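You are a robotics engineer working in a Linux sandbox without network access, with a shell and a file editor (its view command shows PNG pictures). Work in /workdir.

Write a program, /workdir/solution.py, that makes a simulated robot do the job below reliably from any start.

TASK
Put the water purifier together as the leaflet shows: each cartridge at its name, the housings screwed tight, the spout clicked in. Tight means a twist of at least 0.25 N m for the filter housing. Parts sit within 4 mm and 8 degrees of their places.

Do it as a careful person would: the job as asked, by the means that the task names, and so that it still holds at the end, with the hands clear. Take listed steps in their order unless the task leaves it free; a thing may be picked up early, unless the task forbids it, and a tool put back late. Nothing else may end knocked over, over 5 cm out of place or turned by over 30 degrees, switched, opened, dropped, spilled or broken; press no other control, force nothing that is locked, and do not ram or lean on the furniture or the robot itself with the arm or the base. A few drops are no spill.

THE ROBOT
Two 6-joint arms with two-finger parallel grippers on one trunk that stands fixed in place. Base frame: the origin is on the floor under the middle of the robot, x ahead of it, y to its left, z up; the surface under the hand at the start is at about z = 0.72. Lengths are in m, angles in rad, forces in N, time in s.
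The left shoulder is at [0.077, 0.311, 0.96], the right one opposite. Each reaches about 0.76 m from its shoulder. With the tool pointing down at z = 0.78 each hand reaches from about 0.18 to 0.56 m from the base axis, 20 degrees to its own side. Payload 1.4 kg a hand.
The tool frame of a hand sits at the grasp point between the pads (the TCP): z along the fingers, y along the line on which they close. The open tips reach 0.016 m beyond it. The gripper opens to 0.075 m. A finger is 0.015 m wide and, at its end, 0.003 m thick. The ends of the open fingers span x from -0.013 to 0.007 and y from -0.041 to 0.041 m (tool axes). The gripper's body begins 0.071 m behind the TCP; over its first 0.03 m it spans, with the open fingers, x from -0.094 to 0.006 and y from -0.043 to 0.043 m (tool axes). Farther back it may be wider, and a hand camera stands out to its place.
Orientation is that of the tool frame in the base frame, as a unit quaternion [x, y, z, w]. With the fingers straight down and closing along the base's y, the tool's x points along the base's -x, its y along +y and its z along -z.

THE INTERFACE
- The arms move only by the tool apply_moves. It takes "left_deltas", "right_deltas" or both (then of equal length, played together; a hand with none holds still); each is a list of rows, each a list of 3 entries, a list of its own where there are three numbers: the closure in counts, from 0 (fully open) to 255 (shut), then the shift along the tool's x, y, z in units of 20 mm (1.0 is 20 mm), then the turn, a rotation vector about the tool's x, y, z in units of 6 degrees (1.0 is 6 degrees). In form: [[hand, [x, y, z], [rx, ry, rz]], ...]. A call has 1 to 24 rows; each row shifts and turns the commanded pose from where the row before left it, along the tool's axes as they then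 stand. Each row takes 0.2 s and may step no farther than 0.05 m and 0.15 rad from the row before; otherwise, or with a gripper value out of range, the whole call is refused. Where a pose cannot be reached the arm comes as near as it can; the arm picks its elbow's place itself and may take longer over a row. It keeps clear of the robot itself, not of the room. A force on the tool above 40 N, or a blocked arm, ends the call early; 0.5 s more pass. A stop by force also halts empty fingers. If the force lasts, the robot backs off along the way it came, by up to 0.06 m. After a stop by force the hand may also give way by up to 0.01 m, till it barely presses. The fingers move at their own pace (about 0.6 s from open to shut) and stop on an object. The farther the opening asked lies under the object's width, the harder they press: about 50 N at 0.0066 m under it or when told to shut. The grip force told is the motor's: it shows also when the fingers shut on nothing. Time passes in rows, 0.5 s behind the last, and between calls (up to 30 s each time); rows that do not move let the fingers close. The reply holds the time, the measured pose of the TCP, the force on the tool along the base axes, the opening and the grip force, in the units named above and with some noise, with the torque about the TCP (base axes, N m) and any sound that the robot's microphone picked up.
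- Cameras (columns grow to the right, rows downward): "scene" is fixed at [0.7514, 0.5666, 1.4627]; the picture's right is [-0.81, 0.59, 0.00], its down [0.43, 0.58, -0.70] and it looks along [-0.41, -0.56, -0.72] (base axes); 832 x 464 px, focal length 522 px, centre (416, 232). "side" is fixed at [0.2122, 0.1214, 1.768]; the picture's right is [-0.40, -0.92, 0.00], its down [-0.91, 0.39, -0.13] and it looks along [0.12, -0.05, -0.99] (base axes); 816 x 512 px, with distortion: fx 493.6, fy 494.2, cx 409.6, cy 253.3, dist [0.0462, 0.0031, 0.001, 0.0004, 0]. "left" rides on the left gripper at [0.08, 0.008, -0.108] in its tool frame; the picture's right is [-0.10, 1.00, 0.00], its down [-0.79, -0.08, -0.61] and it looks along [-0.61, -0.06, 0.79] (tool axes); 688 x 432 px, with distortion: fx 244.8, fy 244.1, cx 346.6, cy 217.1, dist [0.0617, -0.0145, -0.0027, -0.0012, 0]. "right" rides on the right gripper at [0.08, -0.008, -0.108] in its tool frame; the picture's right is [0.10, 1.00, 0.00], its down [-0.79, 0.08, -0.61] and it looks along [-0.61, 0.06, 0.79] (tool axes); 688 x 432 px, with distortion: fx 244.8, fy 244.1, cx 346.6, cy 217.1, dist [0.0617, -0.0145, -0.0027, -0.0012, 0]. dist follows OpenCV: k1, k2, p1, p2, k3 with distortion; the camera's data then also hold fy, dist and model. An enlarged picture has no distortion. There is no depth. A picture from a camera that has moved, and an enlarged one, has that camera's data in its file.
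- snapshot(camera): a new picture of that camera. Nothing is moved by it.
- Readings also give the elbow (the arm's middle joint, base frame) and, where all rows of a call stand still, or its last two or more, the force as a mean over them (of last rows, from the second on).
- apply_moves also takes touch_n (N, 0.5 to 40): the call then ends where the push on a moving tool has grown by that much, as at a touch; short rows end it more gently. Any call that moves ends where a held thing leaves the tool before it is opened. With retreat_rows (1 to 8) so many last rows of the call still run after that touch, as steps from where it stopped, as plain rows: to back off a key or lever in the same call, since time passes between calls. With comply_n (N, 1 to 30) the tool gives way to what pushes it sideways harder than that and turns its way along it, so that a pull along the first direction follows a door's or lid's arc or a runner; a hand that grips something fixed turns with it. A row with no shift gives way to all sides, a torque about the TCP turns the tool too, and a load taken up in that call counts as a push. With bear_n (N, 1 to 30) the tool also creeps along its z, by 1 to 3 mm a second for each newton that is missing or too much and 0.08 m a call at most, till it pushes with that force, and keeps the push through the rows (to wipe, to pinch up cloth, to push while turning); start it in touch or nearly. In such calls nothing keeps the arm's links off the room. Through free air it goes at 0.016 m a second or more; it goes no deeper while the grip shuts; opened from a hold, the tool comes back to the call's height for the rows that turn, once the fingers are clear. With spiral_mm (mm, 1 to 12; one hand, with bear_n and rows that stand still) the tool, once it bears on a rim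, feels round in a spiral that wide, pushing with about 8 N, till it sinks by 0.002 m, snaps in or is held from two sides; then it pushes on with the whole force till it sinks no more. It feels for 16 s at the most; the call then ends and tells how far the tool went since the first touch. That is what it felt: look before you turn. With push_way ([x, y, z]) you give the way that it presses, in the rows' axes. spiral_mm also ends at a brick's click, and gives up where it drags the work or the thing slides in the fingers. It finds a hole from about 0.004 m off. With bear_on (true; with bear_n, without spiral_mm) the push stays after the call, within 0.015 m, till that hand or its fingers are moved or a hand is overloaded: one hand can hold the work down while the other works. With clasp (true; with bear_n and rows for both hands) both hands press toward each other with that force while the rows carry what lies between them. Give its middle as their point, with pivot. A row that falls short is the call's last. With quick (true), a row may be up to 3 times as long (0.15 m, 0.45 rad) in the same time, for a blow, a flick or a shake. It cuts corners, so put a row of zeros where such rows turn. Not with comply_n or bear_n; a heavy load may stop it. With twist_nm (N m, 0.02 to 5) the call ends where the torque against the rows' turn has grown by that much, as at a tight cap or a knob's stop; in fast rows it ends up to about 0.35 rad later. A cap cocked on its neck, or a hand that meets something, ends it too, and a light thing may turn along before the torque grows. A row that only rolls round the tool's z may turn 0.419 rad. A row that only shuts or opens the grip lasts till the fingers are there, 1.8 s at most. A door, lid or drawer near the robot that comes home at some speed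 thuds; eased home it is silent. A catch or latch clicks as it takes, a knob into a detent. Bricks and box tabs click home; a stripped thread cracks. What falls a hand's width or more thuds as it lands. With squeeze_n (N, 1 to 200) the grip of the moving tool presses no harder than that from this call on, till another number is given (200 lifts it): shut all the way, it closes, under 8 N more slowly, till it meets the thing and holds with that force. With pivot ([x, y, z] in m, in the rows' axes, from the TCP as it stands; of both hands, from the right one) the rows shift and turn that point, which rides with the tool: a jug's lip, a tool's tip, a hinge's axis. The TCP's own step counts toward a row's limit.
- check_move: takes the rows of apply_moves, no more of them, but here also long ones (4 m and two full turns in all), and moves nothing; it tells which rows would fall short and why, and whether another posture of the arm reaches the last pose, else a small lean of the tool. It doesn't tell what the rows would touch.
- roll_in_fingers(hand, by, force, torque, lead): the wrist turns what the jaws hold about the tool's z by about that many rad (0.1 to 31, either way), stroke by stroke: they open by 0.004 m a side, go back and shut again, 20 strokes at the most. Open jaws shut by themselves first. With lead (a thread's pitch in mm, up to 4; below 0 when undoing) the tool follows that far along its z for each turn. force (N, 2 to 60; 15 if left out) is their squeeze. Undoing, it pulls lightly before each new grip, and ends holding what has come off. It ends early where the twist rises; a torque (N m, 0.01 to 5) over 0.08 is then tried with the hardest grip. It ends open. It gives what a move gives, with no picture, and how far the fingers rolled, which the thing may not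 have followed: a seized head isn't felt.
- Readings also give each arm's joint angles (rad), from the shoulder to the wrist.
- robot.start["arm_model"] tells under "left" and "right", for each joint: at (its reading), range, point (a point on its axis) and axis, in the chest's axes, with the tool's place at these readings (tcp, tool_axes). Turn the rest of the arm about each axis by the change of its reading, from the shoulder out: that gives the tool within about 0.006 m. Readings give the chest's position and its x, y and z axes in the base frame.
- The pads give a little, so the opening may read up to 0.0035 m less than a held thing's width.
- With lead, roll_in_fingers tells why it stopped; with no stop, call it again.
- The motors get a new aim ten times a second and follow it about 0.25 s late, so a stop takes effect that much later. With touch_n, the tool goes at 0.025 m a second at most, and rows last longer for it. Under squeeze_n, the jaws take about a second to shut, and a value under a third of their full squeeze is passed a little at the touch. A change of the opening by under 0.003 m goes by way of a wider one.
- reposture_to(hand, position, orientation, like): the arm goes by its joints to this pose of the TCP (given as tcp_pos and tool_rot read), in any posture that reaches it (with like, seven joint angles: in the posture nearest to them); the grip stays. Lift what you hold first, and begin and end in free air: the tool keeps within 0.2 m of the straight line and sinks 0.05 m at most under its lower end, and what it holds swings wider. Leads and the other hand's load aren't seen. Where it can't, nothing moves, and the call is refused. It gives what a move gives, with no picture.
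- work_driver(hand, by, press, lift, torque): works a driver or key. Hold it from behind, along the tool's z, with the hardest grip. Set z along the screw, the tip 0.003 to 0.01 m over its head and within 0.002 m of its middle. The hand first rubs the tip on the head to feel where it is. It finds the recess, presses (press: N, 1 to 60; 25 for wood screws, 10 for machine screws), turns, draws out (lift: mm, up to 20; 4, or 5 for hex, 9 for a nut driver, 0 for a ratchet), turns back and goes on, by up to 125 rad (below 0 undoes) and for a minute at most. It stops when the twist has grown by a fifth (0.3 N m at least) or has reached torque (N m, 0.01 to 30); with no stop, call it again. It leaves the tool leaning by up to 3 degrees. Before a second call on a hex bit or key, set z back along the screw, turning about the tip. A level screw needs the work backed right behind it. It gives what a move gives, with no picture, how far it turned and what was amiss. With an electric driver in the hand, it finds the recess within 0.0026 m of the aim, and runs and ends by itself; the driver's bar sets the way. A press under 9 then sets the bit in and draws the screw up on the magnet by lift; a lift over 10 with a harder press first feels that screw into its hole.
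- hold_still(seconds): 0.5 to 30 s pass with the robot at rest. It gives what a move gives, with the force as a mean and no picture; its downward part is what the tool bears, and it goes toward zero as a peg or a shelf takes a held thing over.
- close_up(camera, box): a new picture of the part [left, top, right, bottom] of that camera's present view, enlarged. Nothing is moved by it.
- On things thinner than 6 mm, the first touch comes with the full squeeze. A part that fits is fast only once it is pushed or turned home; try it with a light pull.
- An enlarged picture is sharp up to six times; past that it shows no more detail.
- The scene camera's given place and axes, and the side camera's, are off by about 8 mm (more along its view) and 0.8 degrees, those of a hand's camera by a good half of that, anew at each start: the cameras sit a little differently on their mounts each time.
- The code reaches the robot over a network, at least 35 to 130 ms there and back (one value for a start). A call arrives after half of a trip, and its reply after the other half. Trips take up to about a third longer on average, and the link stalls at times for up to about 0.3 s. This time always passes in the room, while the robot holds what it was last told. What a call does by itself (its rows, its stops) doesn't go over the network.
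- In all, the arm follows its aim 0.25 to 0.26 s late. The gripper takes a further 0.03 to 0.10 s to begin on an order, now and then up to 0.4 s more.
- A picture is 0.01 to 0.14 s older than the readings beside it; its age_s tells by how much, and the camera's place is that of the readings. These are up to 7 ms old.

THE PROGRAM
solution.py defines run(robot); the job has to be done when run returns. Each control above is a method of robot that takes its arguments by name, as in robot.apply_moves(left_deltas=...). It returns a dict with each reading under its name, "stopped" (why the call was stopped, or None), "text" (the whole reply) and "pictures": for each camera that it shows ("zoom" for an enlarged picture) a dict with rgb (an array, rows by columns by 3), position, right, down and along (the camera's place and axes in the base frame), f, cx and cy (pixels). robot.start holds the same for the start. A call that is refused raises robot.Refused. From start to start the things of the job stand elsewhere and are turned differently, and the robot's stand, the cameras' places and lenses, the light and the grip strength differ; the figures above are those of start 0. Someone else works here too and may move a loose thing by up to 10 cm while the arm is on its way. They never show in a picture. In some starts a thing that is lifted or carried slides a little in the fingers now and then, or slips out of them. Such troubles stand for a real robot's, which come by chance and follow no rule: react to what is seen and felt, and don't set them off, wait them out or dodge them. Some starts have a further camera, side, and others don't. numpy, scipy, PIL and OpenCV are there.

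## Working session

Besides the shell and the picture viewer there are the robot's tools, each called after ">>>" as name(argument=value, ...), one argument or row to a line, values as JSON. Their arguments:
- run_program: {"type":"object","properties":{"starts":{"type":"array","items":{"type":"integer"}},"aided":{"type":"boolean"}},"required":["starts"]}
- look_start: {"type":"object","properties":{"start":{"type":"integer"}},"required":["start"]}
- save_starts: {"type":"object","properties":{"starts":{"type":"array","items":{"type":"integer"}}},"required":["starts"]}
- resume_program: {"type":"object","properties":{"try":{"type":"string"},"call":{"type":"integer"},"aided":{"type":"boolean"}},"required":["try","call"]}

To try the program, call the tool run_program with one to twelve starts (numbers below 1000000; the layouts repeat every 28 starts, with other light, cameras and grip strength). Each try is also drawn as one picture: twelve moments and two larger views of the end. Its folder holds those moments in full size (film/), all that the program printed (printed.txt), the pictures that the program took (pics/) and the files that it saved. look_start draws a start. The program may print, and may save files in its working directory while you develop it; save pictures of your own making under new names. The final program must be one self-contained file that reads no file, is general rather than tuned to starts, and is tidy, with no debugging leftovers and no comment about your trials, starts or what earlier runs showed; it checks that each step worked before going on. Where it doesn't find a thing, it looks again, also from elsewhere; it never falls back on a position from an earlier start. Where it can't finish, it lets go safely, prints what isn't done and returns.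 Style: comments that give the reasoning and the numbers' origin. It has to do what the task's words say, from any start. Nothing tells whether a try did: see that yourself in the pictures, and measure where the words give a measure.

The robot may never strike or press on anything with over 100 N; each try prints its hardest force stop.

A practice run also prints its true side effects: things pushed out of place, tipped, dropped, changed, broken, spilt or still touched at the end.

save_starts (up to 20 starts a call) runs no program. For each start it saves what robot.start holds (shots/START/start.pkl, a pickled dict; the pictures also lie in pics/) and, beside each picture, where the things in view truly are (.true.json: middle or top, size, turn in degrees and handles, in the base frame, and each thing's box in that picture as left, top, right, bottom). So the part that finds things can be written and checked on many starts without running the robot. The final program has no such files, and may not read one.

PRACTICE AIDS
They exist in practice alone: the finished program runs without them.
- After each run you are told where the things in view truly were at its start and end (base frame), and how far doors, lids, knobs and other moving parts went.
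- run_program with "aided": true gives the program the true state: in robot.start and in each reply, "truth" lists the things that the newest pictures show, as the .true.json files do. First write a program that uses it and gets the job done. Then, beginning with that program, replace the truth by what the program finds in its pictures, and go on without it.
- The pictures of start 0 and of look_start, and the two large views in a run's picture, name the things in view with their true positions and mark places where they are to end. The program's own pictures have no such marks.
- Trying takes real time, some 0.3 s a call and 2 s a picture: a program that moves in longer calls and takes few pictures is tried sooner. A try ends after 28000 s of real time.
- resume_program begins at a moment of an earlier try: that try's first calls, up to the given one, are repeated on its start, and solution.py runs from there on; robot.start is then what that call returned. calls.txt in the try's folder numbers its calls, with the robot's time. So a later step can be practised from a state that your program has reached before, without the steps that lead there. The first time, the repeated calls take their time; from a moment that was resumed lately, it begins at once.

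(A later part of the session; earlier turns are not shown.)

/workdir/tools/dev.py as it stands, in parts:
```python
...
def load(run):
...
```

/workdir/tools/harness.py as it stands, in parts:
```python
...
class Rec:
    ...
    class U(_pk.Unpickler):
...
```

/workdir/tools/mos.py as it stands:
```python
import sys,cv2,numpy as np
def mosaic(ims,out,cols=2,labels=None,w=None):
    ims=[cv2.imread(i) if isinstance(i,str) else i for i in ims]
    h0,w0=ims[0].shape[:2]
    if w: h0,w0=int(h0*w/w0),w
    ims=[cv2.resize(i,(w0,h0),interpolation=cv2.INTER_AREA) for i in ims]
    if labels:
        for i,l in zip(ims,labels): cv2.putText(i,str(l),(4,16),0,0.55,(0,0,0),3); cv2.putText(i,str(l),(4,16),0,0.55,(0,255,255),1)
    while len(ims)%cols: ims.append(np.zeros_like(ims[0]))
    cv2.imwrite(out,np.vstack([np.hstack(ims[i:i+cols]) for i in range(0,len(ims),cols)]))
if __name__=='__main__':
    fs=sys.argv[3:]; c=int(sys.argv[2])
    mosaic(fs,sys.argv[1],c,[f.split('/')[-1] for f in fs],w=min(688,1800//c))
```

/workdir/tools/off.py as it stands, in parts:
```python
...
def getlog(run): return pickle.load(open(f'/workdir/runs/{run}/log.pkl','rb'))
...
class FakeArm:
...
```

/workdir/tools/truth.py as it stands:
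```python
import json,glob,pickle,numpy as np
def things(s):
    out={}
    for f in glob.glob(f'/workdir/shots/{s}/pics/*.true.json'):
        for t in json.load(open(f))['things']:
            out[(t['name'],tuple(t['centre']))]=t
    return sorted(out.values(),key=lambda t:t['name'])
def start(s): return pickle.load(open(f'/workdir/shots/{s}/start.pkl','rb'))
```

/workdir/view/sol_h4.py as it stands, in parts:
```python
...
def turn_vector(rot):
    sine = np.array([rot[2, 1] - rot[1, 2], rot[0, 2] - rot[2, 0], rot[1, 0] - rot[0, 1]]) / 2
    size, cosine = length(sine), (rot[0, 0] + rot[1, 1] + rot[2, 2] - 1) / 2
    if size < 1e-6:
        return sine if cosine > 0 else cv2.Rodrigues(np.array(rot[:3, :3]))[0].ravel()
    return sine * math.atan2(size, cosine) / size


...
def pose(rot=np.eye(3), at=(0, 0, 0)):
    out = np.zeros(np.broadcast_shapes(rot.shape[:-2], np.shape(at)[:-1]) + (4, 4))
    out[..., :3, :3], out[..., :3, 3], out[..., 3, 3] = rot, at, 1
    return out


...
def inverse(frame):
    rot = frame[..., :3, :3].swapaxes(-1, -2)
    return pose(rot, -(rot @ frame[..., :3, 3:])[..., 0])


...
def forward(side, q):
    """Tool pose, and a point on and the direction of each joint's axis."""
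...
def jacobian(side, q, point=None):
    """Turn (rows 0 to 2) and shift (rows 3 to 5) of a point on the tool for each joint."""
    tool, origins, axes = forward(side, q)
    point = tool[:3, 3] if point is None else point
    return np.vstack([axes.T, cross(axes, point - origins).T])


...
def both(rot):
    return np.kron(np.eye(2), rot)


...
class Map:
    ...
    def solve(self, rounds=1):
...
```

View /tmp/m.png

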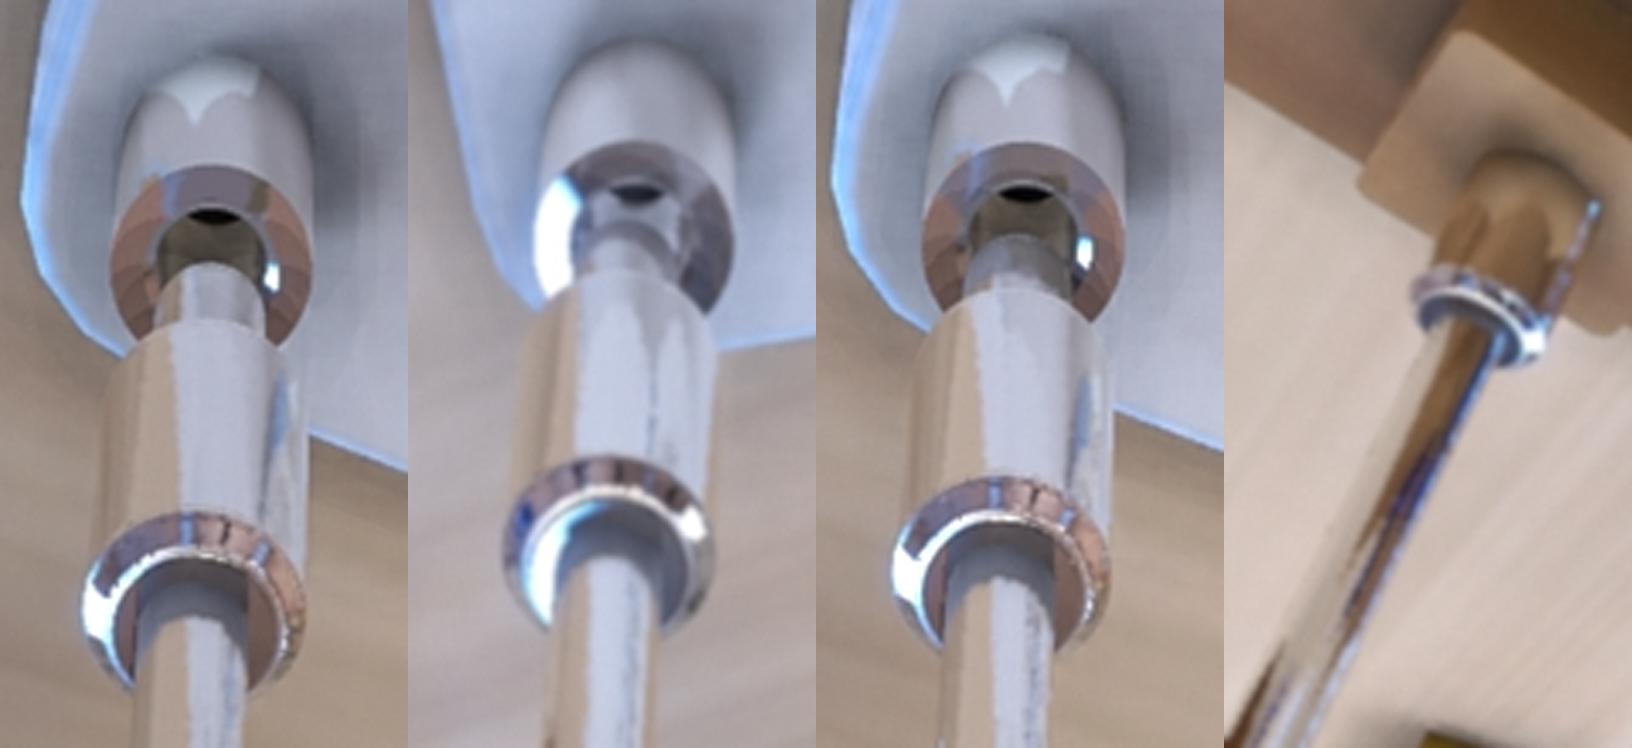

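View /tmp/m2.png

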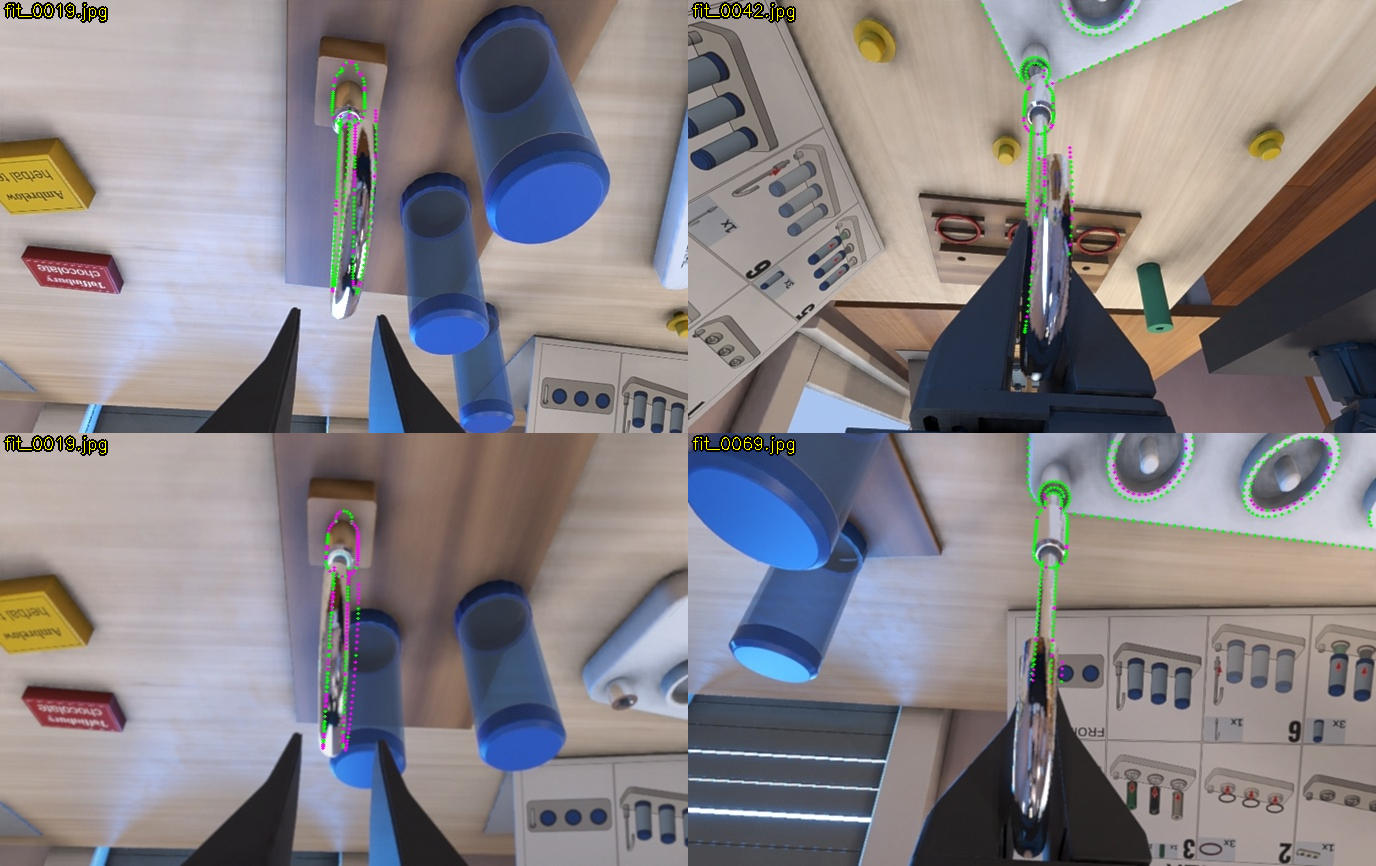

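```bash
cd /workdir && export OMP_NUM_THREADS=1 && grep -h wall runs/024_*/notes.txt; cat > view/pu.py <<'EOF'
import re,glob,numpy as np
import matplotlib; matplotlib.use('Agg'); import matplotlib.pyplot as plt
R=[]
for f in sorted(glob.glob('/workdir/runs/02[134]_*/notes.txt')):
    for l in open(f):
        m=re.match(r'(\d+) pulse (\w+) \((.*?)\) \((.*?)\) \((.*?)\)',l)
        if m: R.append((f.split('/')[3],int(m[1]),m[2],*[np.array(m[k].split(),float) for k in (3,4,5)]))
print(len(R)); W=np.array([r[3] for r in R]); G=np.array([r[4] for r in R]); S=np.array([r[5] for r in R])
print('active share',(W!=0).mean(0).round(2))
for j in range(6):
    a=W[:,j]!=0; s=np.sign(W[a,j]); print(j,'n',a.sum(),'want',np.median(abs(W[a,j])),'got',np.percentile(G[a,j]*s,[10,25,50,75,90]),'stuck',(abs(G[a,j])<3).mean().round(2),'idle moved',(abs(G[~a,j])>5).mean().round(2))
fig,ax=plt.subplots(2,3,figsize=(15,8))
for j,x in zip(range(6),ax.ravel()):
    a=W[:,j]!=0; x.scatter(np.sign(W[a,j])*S[a,j],G[a,j],c=abs(W[a,j]),s=8,cmap='jet'); x.set_title(str(j)); x.grid()
plt.tight_layout(); plt.savefig('/tmp/m.png',dpi=80)
EOF
python3 view/pu.py 2>&1 | tail -12; grep -E "pulse|settle|ALIGN" runs/024_start6/notes.txt | sed -n 20,60p | cut -c1-150
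```

```text
199 wall 1325 robot 1254
187 wall 1238 robot 1169
214 wall 1421 robot 1351
224 wall 1499 robot 1432
Traceback (most recent call last):
  File "/workdir/view/pu.py", line 2, in <module>
    import matplotlib; matplotlib.use('Agg'); import matplotlib.pyplot as plt
    ^^^^^^^^^^^^^^^^^
ModuleNotFoundError: No module named 'matplotlib'
45 settle [ 0.9  0.5 -2.4] -> [ 0.412  0.233 -0.99 ] [ 0.04  -0.054  0.177] 7
46 ALIGN [0.999 0.529 0.718] tilt [0.164 0.03 ]
63 pulse left (0 0 0 57 -37 0) (-3 -4 -6 37 2 20) (120 370 282 412 320 227)
64 pulse left (0 0 0 37 -39 0) (-10 -1 1 11 -20 0) (120 370 282 388 364 227)
64 settle [1.4 0.5 0.2] -> [0.598 0.567 0.296] [-0.199 -0.05   0.29 ] 2
70 pulse left (0 0 0 -45 0 0) (-17 -10 -5 -40 -1 -20) (130 389 291 381 321 221)
71 pulse left (0 0 0 0 -48 0) (1 0 0 0 -21 0) (130 389 291 286 426 221)
72 pulse left (0 0 0 11 -24 0) (6 1 -2 88 -35 -1) (130 389 291 350 402 221)
73 pulse left (0 0 0 -72 23 0) (-10 -2 -1 -20 16 1) (130 389 291 446 310 221)
74 pulse left (0 0 0 -50 -15 0) (12 -4 3 -70 -5 1) (130 389 291 443 372 221)
75 pulse left (0 0 0 16 17 0) (-7 0 1 45 23 -1) (130 389 291 316 303 221)
76 pulse left (0 0 0 -30 -21 0) (1 -4 1 -61 -21 0) (130 389 291 379 395 221)
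77 pulse left (0 0 0 31 0 0) (-5 5 -5 58 2 -1) (130 389 291 320 349 221)
77 settle [-1.1  0.5 -1.1] -> [-0.489  0.408 -0.374] [-0.625  0.072 -0.143] 8
78 ALIGN [1.1 0.3 2.5] tilt [-0.093 -0.828]
79 pulse left (0 0 0 -42 21 0) (-13 -2 3 -41 -3 1) (130 389 291 373 307 221)
79 settle [-1.1  0.  -0.5] -> [-0.104  0.121 -0.344] [-0.871  0.116  0.067] 1
80 ALIGN [0.2 0.3 2.7] tilt [ 0.165 -0.829]
81 pulse left (0 0 0 0 17 0) (4 1 0 0 38 0) (130 389 291 282 321 221)
82 pulse left (0 0 0 -6 -10 0) (-16 1 0 4 -14 -2) (130 389 291 296 371 221)
83 pulse left (0 0 0 -11 -34 0) (10 -4 2 0 -44 1) (130 389 291 317 421 221)
84 pulse left (0 0 0 -12 34 0) (-4 1 0 -1 21 0) (130 389 291 329 337 221)
85 pulse left (0 0 0 -11 0 0) (15 1 -1 -1 2 0) (130 389 291 338 336 221)
86 pulse left (0 0 0 0 39 0) (10 -1 0 1 36 1) (130 389 291 324 360 221)
87 pulse left (0 0 0 0 27 0) (7 0 8 -14 55 -1) (130 389 291 324 338 221)
88 pulse left (0 0 0 -6 -11 0) (5 1 -1 -1 -2 1) (130 389 291 337 360 221)
88 settle [-0.236 -0.254 -0.315] -> [-0.104 -0.019 -0.237] [-0.385 -0.144 -0.01 ] 8
89 ALIGN [-0.2 -0.9  2.9] tilt [ 0.301 -0.433]
90 pulse left (0 0 0 0 -52 0) (-2 -3 0 1 -49 0) (130 389 291 328 460 221)
91 pulse left (0 0 0 7 -9 0) (-7 0 -1 20 -17 -1) (130 389 291 241 368 221)
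92 pulse left (0 0 0 -11 -8 0) (-9 2 -4 -34 -4 1) (130 389 291 354 356 221)
93 pulse left (0 0 0 26 -25 0) (-7 5 3 10 -37 -1) (130 389 291 271 399 221)
94 pulse left (0 0 0 8 -6 0) (-8 1 -5 35 -5 1) (130 389 291 246 343 221)
95 pulse left (0 0 0 -19 -20 0) (-3 0 0 0 -9 0) (130 389 291 348 376 221)
96 pulse left (0 0 0 -19 -19 0) (4 -1 5 -35 -1 0) (130 389 291 368 384 221)
97 pulse left (0 0 0 8 -9 0) (0 2 -4 16 0 0) (130 389 291 227 380 221)
97 settle [ 0.418  0.852 -0.132] -> [-0.047  0.187 -0.49 ] [-1.1  0.1 -0. ] 8
98 ALIGN [0.2 1.2 2.7] tilt [ 0.2 -1.1]
99 pulse left (0 0 0 0 65 0) (14 -8 -1 2 73 -1) (130 389 291 309 393 221)
100 pulse left (0 0 0 0 26 0) (3 -1 0 0 29 0) (130 389 291 309 299 221)
100 settle [-0.5 -1.1 -0.3] -> [ 0.001 -0.13   0.237] [-0.636 -0.09   0.098] 2
```

```bash
cd /workdir && export OMP_NUM_THREADS=1 && cat > view/bl.py <<'EOF'
exec(open('/workdir/tools/off.py').read())
np.set_printoptions(precision=1,suppress=True,linewidth=200)
for run in ('024_start0','024_start6','024_start7','024_start11'):
    Fs=[f for f in pickle.load(open(f'runs/{run}/fits.pkl','rb')) if 'observe base (' in f[1] and f[0]>15]; L=getlog(run); prev=None
    for n,txt,at in Fs:
        e=L[n]; st=next(l['res'] for l in L[n::-1] if l and 'time_s' in l.get('res',{})); h=e['args']['camera']; a=FakeArm(st,h); q=a.q
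        p=e['res']['pictures']['zoom']; U,_,Vt=np.linalg.svd(np.array([p['right'],p['down'],p['along']]).T); cam=pose(U@Vt,p['position']); T=forward(a.side,q)[0]; mount=inverse(T)@cam
        true=inverse(at)@inverse(mount)   # tool in base frame
        if prev and prev[0]==h and abs(q-prev[1]).max()<.03 and p['f']>600 and prev[4]>600:
            d=inverse(prev[2])@true; k=inverse(prev[3])@T
            Jq=both(T[:3,:3].T)@jacobian(a.side,q); obs=np.r_[turn_vector(d),d[:3,3]]; kin=np.r_[turn_vector(k),k[:3,3]]
            W=np.diag([1/.001]*3+[1/.0001,1/.0001,1/.0002]); A=W@Jq; x=np.linalg.solve(A.T@A+np.eye(6)/.003**2,A.T@W@(obs-kin))
            print(run[4:],n,'dq',(q-prev[1])*1e3,'extra',x*1e3,'mm',(obs-kin)[3:]*1e3)
        prev=h,q,true,T,p['f']
EOF
python3 view/bl.py; python3 - <<'EOF'
import pickle,numpy as np
L=pickle.load(open('/workdir/runs/024_start6/log.pkl','rb'))
for l in L[70:98]:
    r=l['res']
    if 'time_s' in r: print(l['n'],r['left_joint angles'],r['left_tcp_pos'],r['right_joint angles'][:3],r['right_tcp_pos'],r['time_s'],round(l['wall'],1))
EOF
```

```text
start0 76 dq [-1.5 -0.5  0.   0.2  6.8  0. ] extra [ 1.3 -0.2 -0.2  0.4 -0.3  0.6] mm [-0.1 -0.6 -0.1]
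start0 85 dq [ 0.   1.1 -1.5 -0.   5.   0. ] extra [ 0.1  0.7 -1.   0.7 -0.1 -0.5] mm [-0.1 -0.   0.1]
start0 87 dq [-0.4  0.   0.  -0.   0.1 -0. ] extra [ 1.2 -1.6  2.8 -2.1  1.2 -0.7] mm [ 0.2 -0.3 -0.2]
start6 80 dq [-1.3 -0.2  0.3 -4.1 -0.3  0.1] extra [ 0.7  1.  -0.7 -0.2 -0.3 -0.4] mm [-0.1 -0.4  0.3]
start6 89 dq [ 3.2 -0.2  0.8 -1.3  9.3 -0.1] extra [-2.2 -0.8  0.3  0.2 -0.2 -0.1] mm [-0.1  1.  -0.2]
start6 98 dq [ -3.3   0.6  -0.6   1.3 -12.3   0.1] extra [ 3.7  0.2  1.4 -1.1  0.9  0.8] mm [ 0.4 -1.5  0.1]
start6 101 dq [ 1.7 -0.9 -0.1  0.2 10.2 -0. ] extra [-1.6 -0.3 -0.3  0.2 -0.1  0.2] mm [-0.2  0.7 -0.1]
start6 103 dq [-0.2  0.2  0.  -0.   0.1 -0. ] extra [-0.1 -0.9  1.9 -2.4 -0.1  2.3] mm [ 0.  -0.1  0. ]
start7 107 dq [ 1.2 -0.4  0.3  0.5 -9.1  0. ] extra [-0.6 -0.  -0.7  0.8 -0.6 -0.9] mm [-0.1 -0.3 -0.1]
start7 114 dq [-0.3  0.2  0.  -0.1 -3.2  0.1] extra [ 1.1 -0.5  1.9 -2.4  2.4  2.3] mm [0.1 0.2 0.2]
start7 117 dq [-0.7  0.5 -1.   0.7  1.2 -0.1] extra [ 0.1 -0.1  0.2  0.3 -1.3 -0.5] mm [ 0.1  0.2 -0. ]
start7 119 dq [ 0.5  0.  -0.1 -0.1  0.2 -0. ] extra [ 0.1 -4.   6.9 -4.8  2.   4.1] mm [ 0.5 -0.1 -0.4]
start11 51 dq [ 1.7 -0.1 -1.3  0.6  0.1 -0. ] extra [-2.2 -1.1  1.6 -1.1 -1.1 -0.4] mm [ 0.1 -0.8 -0.2]
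start11 58 dq [-1.9 -0.6  1.1 -2.5 -9.   0. ] extra [ 2.8  0.1  0.8 -1.5  4.   1.8] mm [0.1 0.7 0.2]
start11 67 dq [-0.5 -0.  -0.   2.  -1.8 -0. ] extra [-1.4 -1.  -1.   3.1 -3.1 -1.1] mm [-0.1 -0.2 -0.6]
start11 73 dq [-1.5 -0.4 -1.2  0.8 -0.8 -0.1] extra [ 0.9  0.5 -0.3 -0.5  1.  -0.6] mm [-0.1  0.2  0.2]
start11 75 dq [0. 0. 0. 0. 0. 0.] extra [-0.8 -3.3  5.5 -3.3 -1.3  1.9] mm [ 0.6 -0.1 -0.5]
70 [0.351, 0.675, 0.0, 1.744, 0.37, 1.662, 0.007] [0.4724, 0.1649, 0.7821] [-0.501, -0.028, 0.0] [0.2864, -0.4304, 1.0185] 147.6 2.8
71 [0.351, 0.675, 0.0, 1.744, 0.37, 1.66, 0.007] [0.4723, 0.1645, 0.7821] [-0.501, -0.028, 0.0] [0.2865, -0.4305, 1.0185] 148.7 3.0
72 [0.353, 0.675, 0.0, 1.744, 0.379, 1.656, 0.007] [0.4702, 0.1645, 0.7817] [-0.501, -0.026, 0.0] [0.2865, -0.4305, 1.0186] 149.7 2.6
73 [0.351, 0.675, 0.0, 1.744, 0.377, 1.658, 0.007] [0.4709, 0.1649, 0.7819] [-0.501, -0.026, 0.0] [0.2865, -0.4306, 1.0186] 150.7 2.3
74 [0.351, 0.674, 0.0, 1.744, 0.37, 1.658, 0.007] [0.4722, 0.1637, 0.7822] [-0.501, -0.026, 0.0] [0.2865, -0.4306, 1.0187] 151.8 2.5
75 [0.351, 0.675, 0.0, 1.744, 0.374, 1.66, 0.007] [0.4713, 0.1648, 0.7821] [-0.501, -0.026, 0.0] [0.2866, -0.4306, 1.0187] 152.8 2.3
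76 [0.351, 0.674, 0.0, 1.744, 0.368, 1.658, 0.007] [0.4726, 0.1639, 0.7824] [-0.501, -0.026, 0.0] [0.2866, -0.4307, 1.0188] 153.8 2.8
77 [0.351, 0.675, 0.0, 1.744, 0.374, 1.658, 0.007] [0.4715, 0.1646, 0.7821] [-0.501, -0.026, 0.0] [0.2866, -0.4307, 1.0188] 154.8 2.7
79 [0.349, 0.674, 0.0, 1.744, 0.37, 1.658, 0.007] [0.4725, 0.1647, 0.7822] [-0.501, -0.026, 0.0] [0.2867, -0.4308, 1.0189] 156.3 2.9
81 [0.349, 0.674, 0.0, 1.744, 0.37, 1.662, 0.007] [0.4726, 0.1651, 0.7822] [-0.501, -0.026, 0.0] [0.2867, -0.4308, 1.0189] 157.8 5.3
82 [0.349, 0.675, 0.0, 1.744, 0.37, 1.66, 0.007] [0.4726, 0.1657, 0.7822] [-0.501, -0.026, 0.0] [0.2866, -0.4306, 1.0189] 158.9 2.7
83 [0.349, 0.674, 0.0, 1.744, 0.37, 1.656, 0.007] [0.4722, 0.1645, 0.7822] [-0.501, -0.026, 0.0] [0.2867, -0.4306, 1.0189] 159.9 3.0
84 [0.349, 0.674, 0.0, 1.744, 0.37, 1.658, 0.007] [0.4724, 0.165, 0.7822] [-0.501, -0.026, 0.0] [0.2867, -0.4306, 1.019] 160.9 3.5
85 [0.351, 0.674, 0.0, 1.744, 0.37, 1.658, 0.007] [0.4723, 0.1644, 0.7822] [-0.501, -0.026, 0.0] [0.2867, -0.4307, 1.019] 161.9 2.9
86 [0.351, 0.674, 0.0, 1.744, 0.37, 1.662, 0.007] [0.4723, 0.1645, 0.7823] [-0.501, -0.026, 0.0] [0.2867, -0.4307, 1.019] 163.0 3.2
87 [0.353, 0.674, 0.0, 1.744, 0.368, 1.667, 0.007] [0.4725, 0.1652, 0.7823] [-0.501, -0.026, 0.0] [0.2868, -0.4307, 1.0191] 164.0 3.7
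88 [0.353, 0.674, 0.0, 1.744, 0.368, 1.667, 0.007] [0.4725, 0.1649, 0.7823] [-0.501, -0.026, 0.0] [0.2868, -0.4308, 1.0191] 165.0 4.9
90 [0.353, 0.674, 0.0, 1.744, 0.368, 1.662, 0.007] [0.4723, 0.1642, 0.7824] [-0.501, -0.026, 0.0] [0.2868, -0.4308, 1.0192] 166.6 4.8
91 [0.353, 0.674, 0.0, 1.744, 0.37, 1.66, 0.007] [0.4719, 0.1644, 0.7823] [-0.501, -0.026, 0.0] [0.2868, -0.4309, 1.0192] 167.6 3.4
92 [0.351, 0.674, 0.0, 1.744, 0.367, 1.66, 0.007] [0.4729, 0.1643, 0.7824] [-0.501, -0.026, 0.0] [0.2868, -0.4309, 1.0192] 168.6 4.6
93 [0.351, 0.674, 0.0, 1.744, 0.368, 1.656, 0.007] [0.4724, 0.1642, 0.782] [-0.501, -0.026, 0.0] [0.2869, -0.4309, 1.0193] 169.7 3.6
94 [0.349, 0.674, 0.0, 1.744, 0.372, 1.656, 0.007] [0.4719, 0.1646, 0.7819] [-0.501, -0.026, 0.0] [0.2869, -0.431, 1.0193] 170.7 3.9
95 [0.349, 0.674, 0.0, 1.744, 0.372, 1.655, 0.007] [0.4719, 0.1646, 0.7819] [-0.501, -0.026, 0.0] [0.2869, -0.431, 1.0193] 171.7 4.5
96 [0.349, 0.674, 0.0, 1.744, 0.368, 1.655, 0.007] [0.4724, 0.1642, 0.782] [-0.503, -0.026, 0.0] [0.2869, -0.431, 1.0193] 172.8 3.1
97 [0.349, 0.674, 0.0, 1.744, 0.37, 1.655, 0.007] [0.4722, 0.1643, 0.7819] [-0.503, -0.026, 0.0] [0.2869, -0.431, 1.0194] 173.8 4.6
```

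```bash
cd /workdir && grep -h SOUND runs/02[01]_*/notes.txt | head; for s in 0 8; do grep -E "SOUND|PUSH|RESULT" runs/021_start$s/notes.txt | cut -c1-160; done; python3 - <<'EOF'
import sys; sys.path.insert(0,'tools')
from truth import things
for s in range(14):
    print(s,'; '.join('%s %s y%d t%d z%.3f'%(t['name'].split()[-1 if 'cartridge' not in t['name'] or 'board' in t['name'] else 0],tuple(t['centre'][:2]),t['yaw'],t['tilt'],t['foot_top_z'][0]) for t in things(s) if t['tilt']>10 or 'base' in t['name'] or 'purifier leaflet' in t['name']))
print({t['name']:t['size'] for s in range(14) for t in things(s)})
print([t for t in things(7) if t['tilt']>10])
EOF
```

```text
136 PUSH sediment cartridge [0.4 0.  2.7] -> [ 0.9  1.1 -1. ] [-0.7  0.6  6.7]
140 RESULT sediment cartridge False [-0.012  0.009  0.002] [ 0. -0.]
178 PUSH carbon cartridge [-0.4  0.1  2.5] -> [ 1.   1.2 16.1] [ 1.5 -0.1 15.2]
187 PUSH carbon cartridge [0.4 0.3 4.1] -> [ 3.3  1.4 16.3] [-0.3  0.2 15.6]
194 PUSH carbon cartridge [ 0.3 -0.2  4.1] -> [ 3.3  2.3 16.6] [ 0.4  0.  16.5]
198 RESULT carbon cartridge False [-0.018  0.01   0.001] [ 0. -0.]
230 PUSH mineral cartridge [-0.5 -0.2  3.9] -> [ 1.1 -0.3  3.7] [ 2.1 -1.7  7. ]
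238 PUSH mineral cartridge [0.3 0.2 4.4] -> [ 0.5 -1.1  4.2] [ 0.6 -2.6  6.4]
248 PUSH mineral cartridge [-0.   0.   1.1] -> [ 0.1 -0.1  3.9] [ 3.5 -1.7  7.4]
252 RESULT mineral cartridge True [-0.9  0.1 -1.1] [0.232 0.117]
279 PUSH end plug [ 0.2 -0.3  4.4] -> [2.8 0.1 9.4] [ 2.3 -4.4  9.2]
285 PUSH end plug [-0.1  0.2  4.4] -> [-0.5  0.3 -1.8] [0.7 0.7 4.7]
289 RESULT end plug True [ 0.6 -0.2  1.1] [ 1.1 -0.1]
0 base (0.357, -0.06) y26 t0 z0.720
1 housing (0.68, -0.405) y102 t91 z0.710; mineral (0.316, 0.35) y-1 t90 z0.720; base (0.313, -0.122) y1 t0 z0.720
2 carbon (0.53, 0.41) y89 t90 z0.720; base (0.397, 0.007) y171 t0 z0.720
3 housing (0.593, -0.129) y-61 t91 z0.707; base (0.469, 0.001) y171 t0 z0.720
4 plug (0.538, 0.263) y-176 t57 z0.712; housing (0.344, -0.315) y-165 t91 z0.716; base (0.45, -0.127) y-91 t0 z0.720
5 base (0.414, 0.045) y143 t0 z0.720
6 base (0.468, 0.067) y-90 t0 z0.720
7 plug (0.208, 0.014) y129 t49 z0.711; mineral (0.221, 0.074) y82 t90 z0.717; base (0.405, -0.059) y-93 t0 z0.720
8 housing (0.484, -0.125) y176 t91 z0.708; housing (0.546, -0.107) y-8 t91 z0.714; base (0.405, 0.089) y-84 t0 z0.720
9 base (0.483, -0.071) y172 t0 z0.720
10 housing (0.276, -0.076) y-179 t91 z0.718; housing (0.57, -0.13) y-5 t91 z0.711; mineral (0.221, 0.421) y85 t90 z0.714; base (0.379, 0.083) y-34 t0 z0.720
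11 base (0.417, -0.14) y-103 t0 z0.720
12 housing (0.364, -0.208) y173 t91 z0.707; housing (0.654, -0.439) y65 t91 z0.708; base (0.52, -0.121) y-98 t0 z0.720; sediment (0.531, 0.352) y-91 t90 z0.720
13 housing (0.316, -0.222) y22 t91 z0.709; base (0.394, -0.016) y93 t0 z0.720
{'carbon cartridge': [0.035, 0.035, 0.1], 'end plug': [0.028, 0.028, 0.027], 'filter housing': [0.054, 0.054, 0.132], 'housing board': [0.18, 0.27, 0.032], 'mineral cartridge': [0.035, 0.035, 0.1], 'purifier base': [0.28, 0.11, 0.05], 'purifier spout': [0.018, 0.069, 0.201], 'seal ring': [0.055, 0.055, 0.005], 'sediment cartridge': [0.035, 0.035, 0.1], 'side rail': [0.314, 0.022, 0.012], 'corner post': [0.014, 0.014, 0.127], 'post cap': [0.02, 0.02, 0.019], 'cartridge board': [0.21, 0.27, 0.022], 'tea packet': [0.07, 0.05, 0.022]}
[{'name': 'end plug', 'centre': [0.208, 0.014, 0.732], 'size': [0.028, 0.028, 0.027], 'yaw': 129.0, 'tilt': 49, 'foot_top_z': [0.711, 0.753], 'box': [203, -5, 236, 26]}, {'name': 'mineral cartridge', 'centre': [0.221, 0.074, 0.738], 'size': [0.035, 0.035, 0.1], 'yaw': 82.0, 'tilt': 90, 'foot_top_z': [0.717, 0.76], 'box': [260, -3, 308, 77]}]
```

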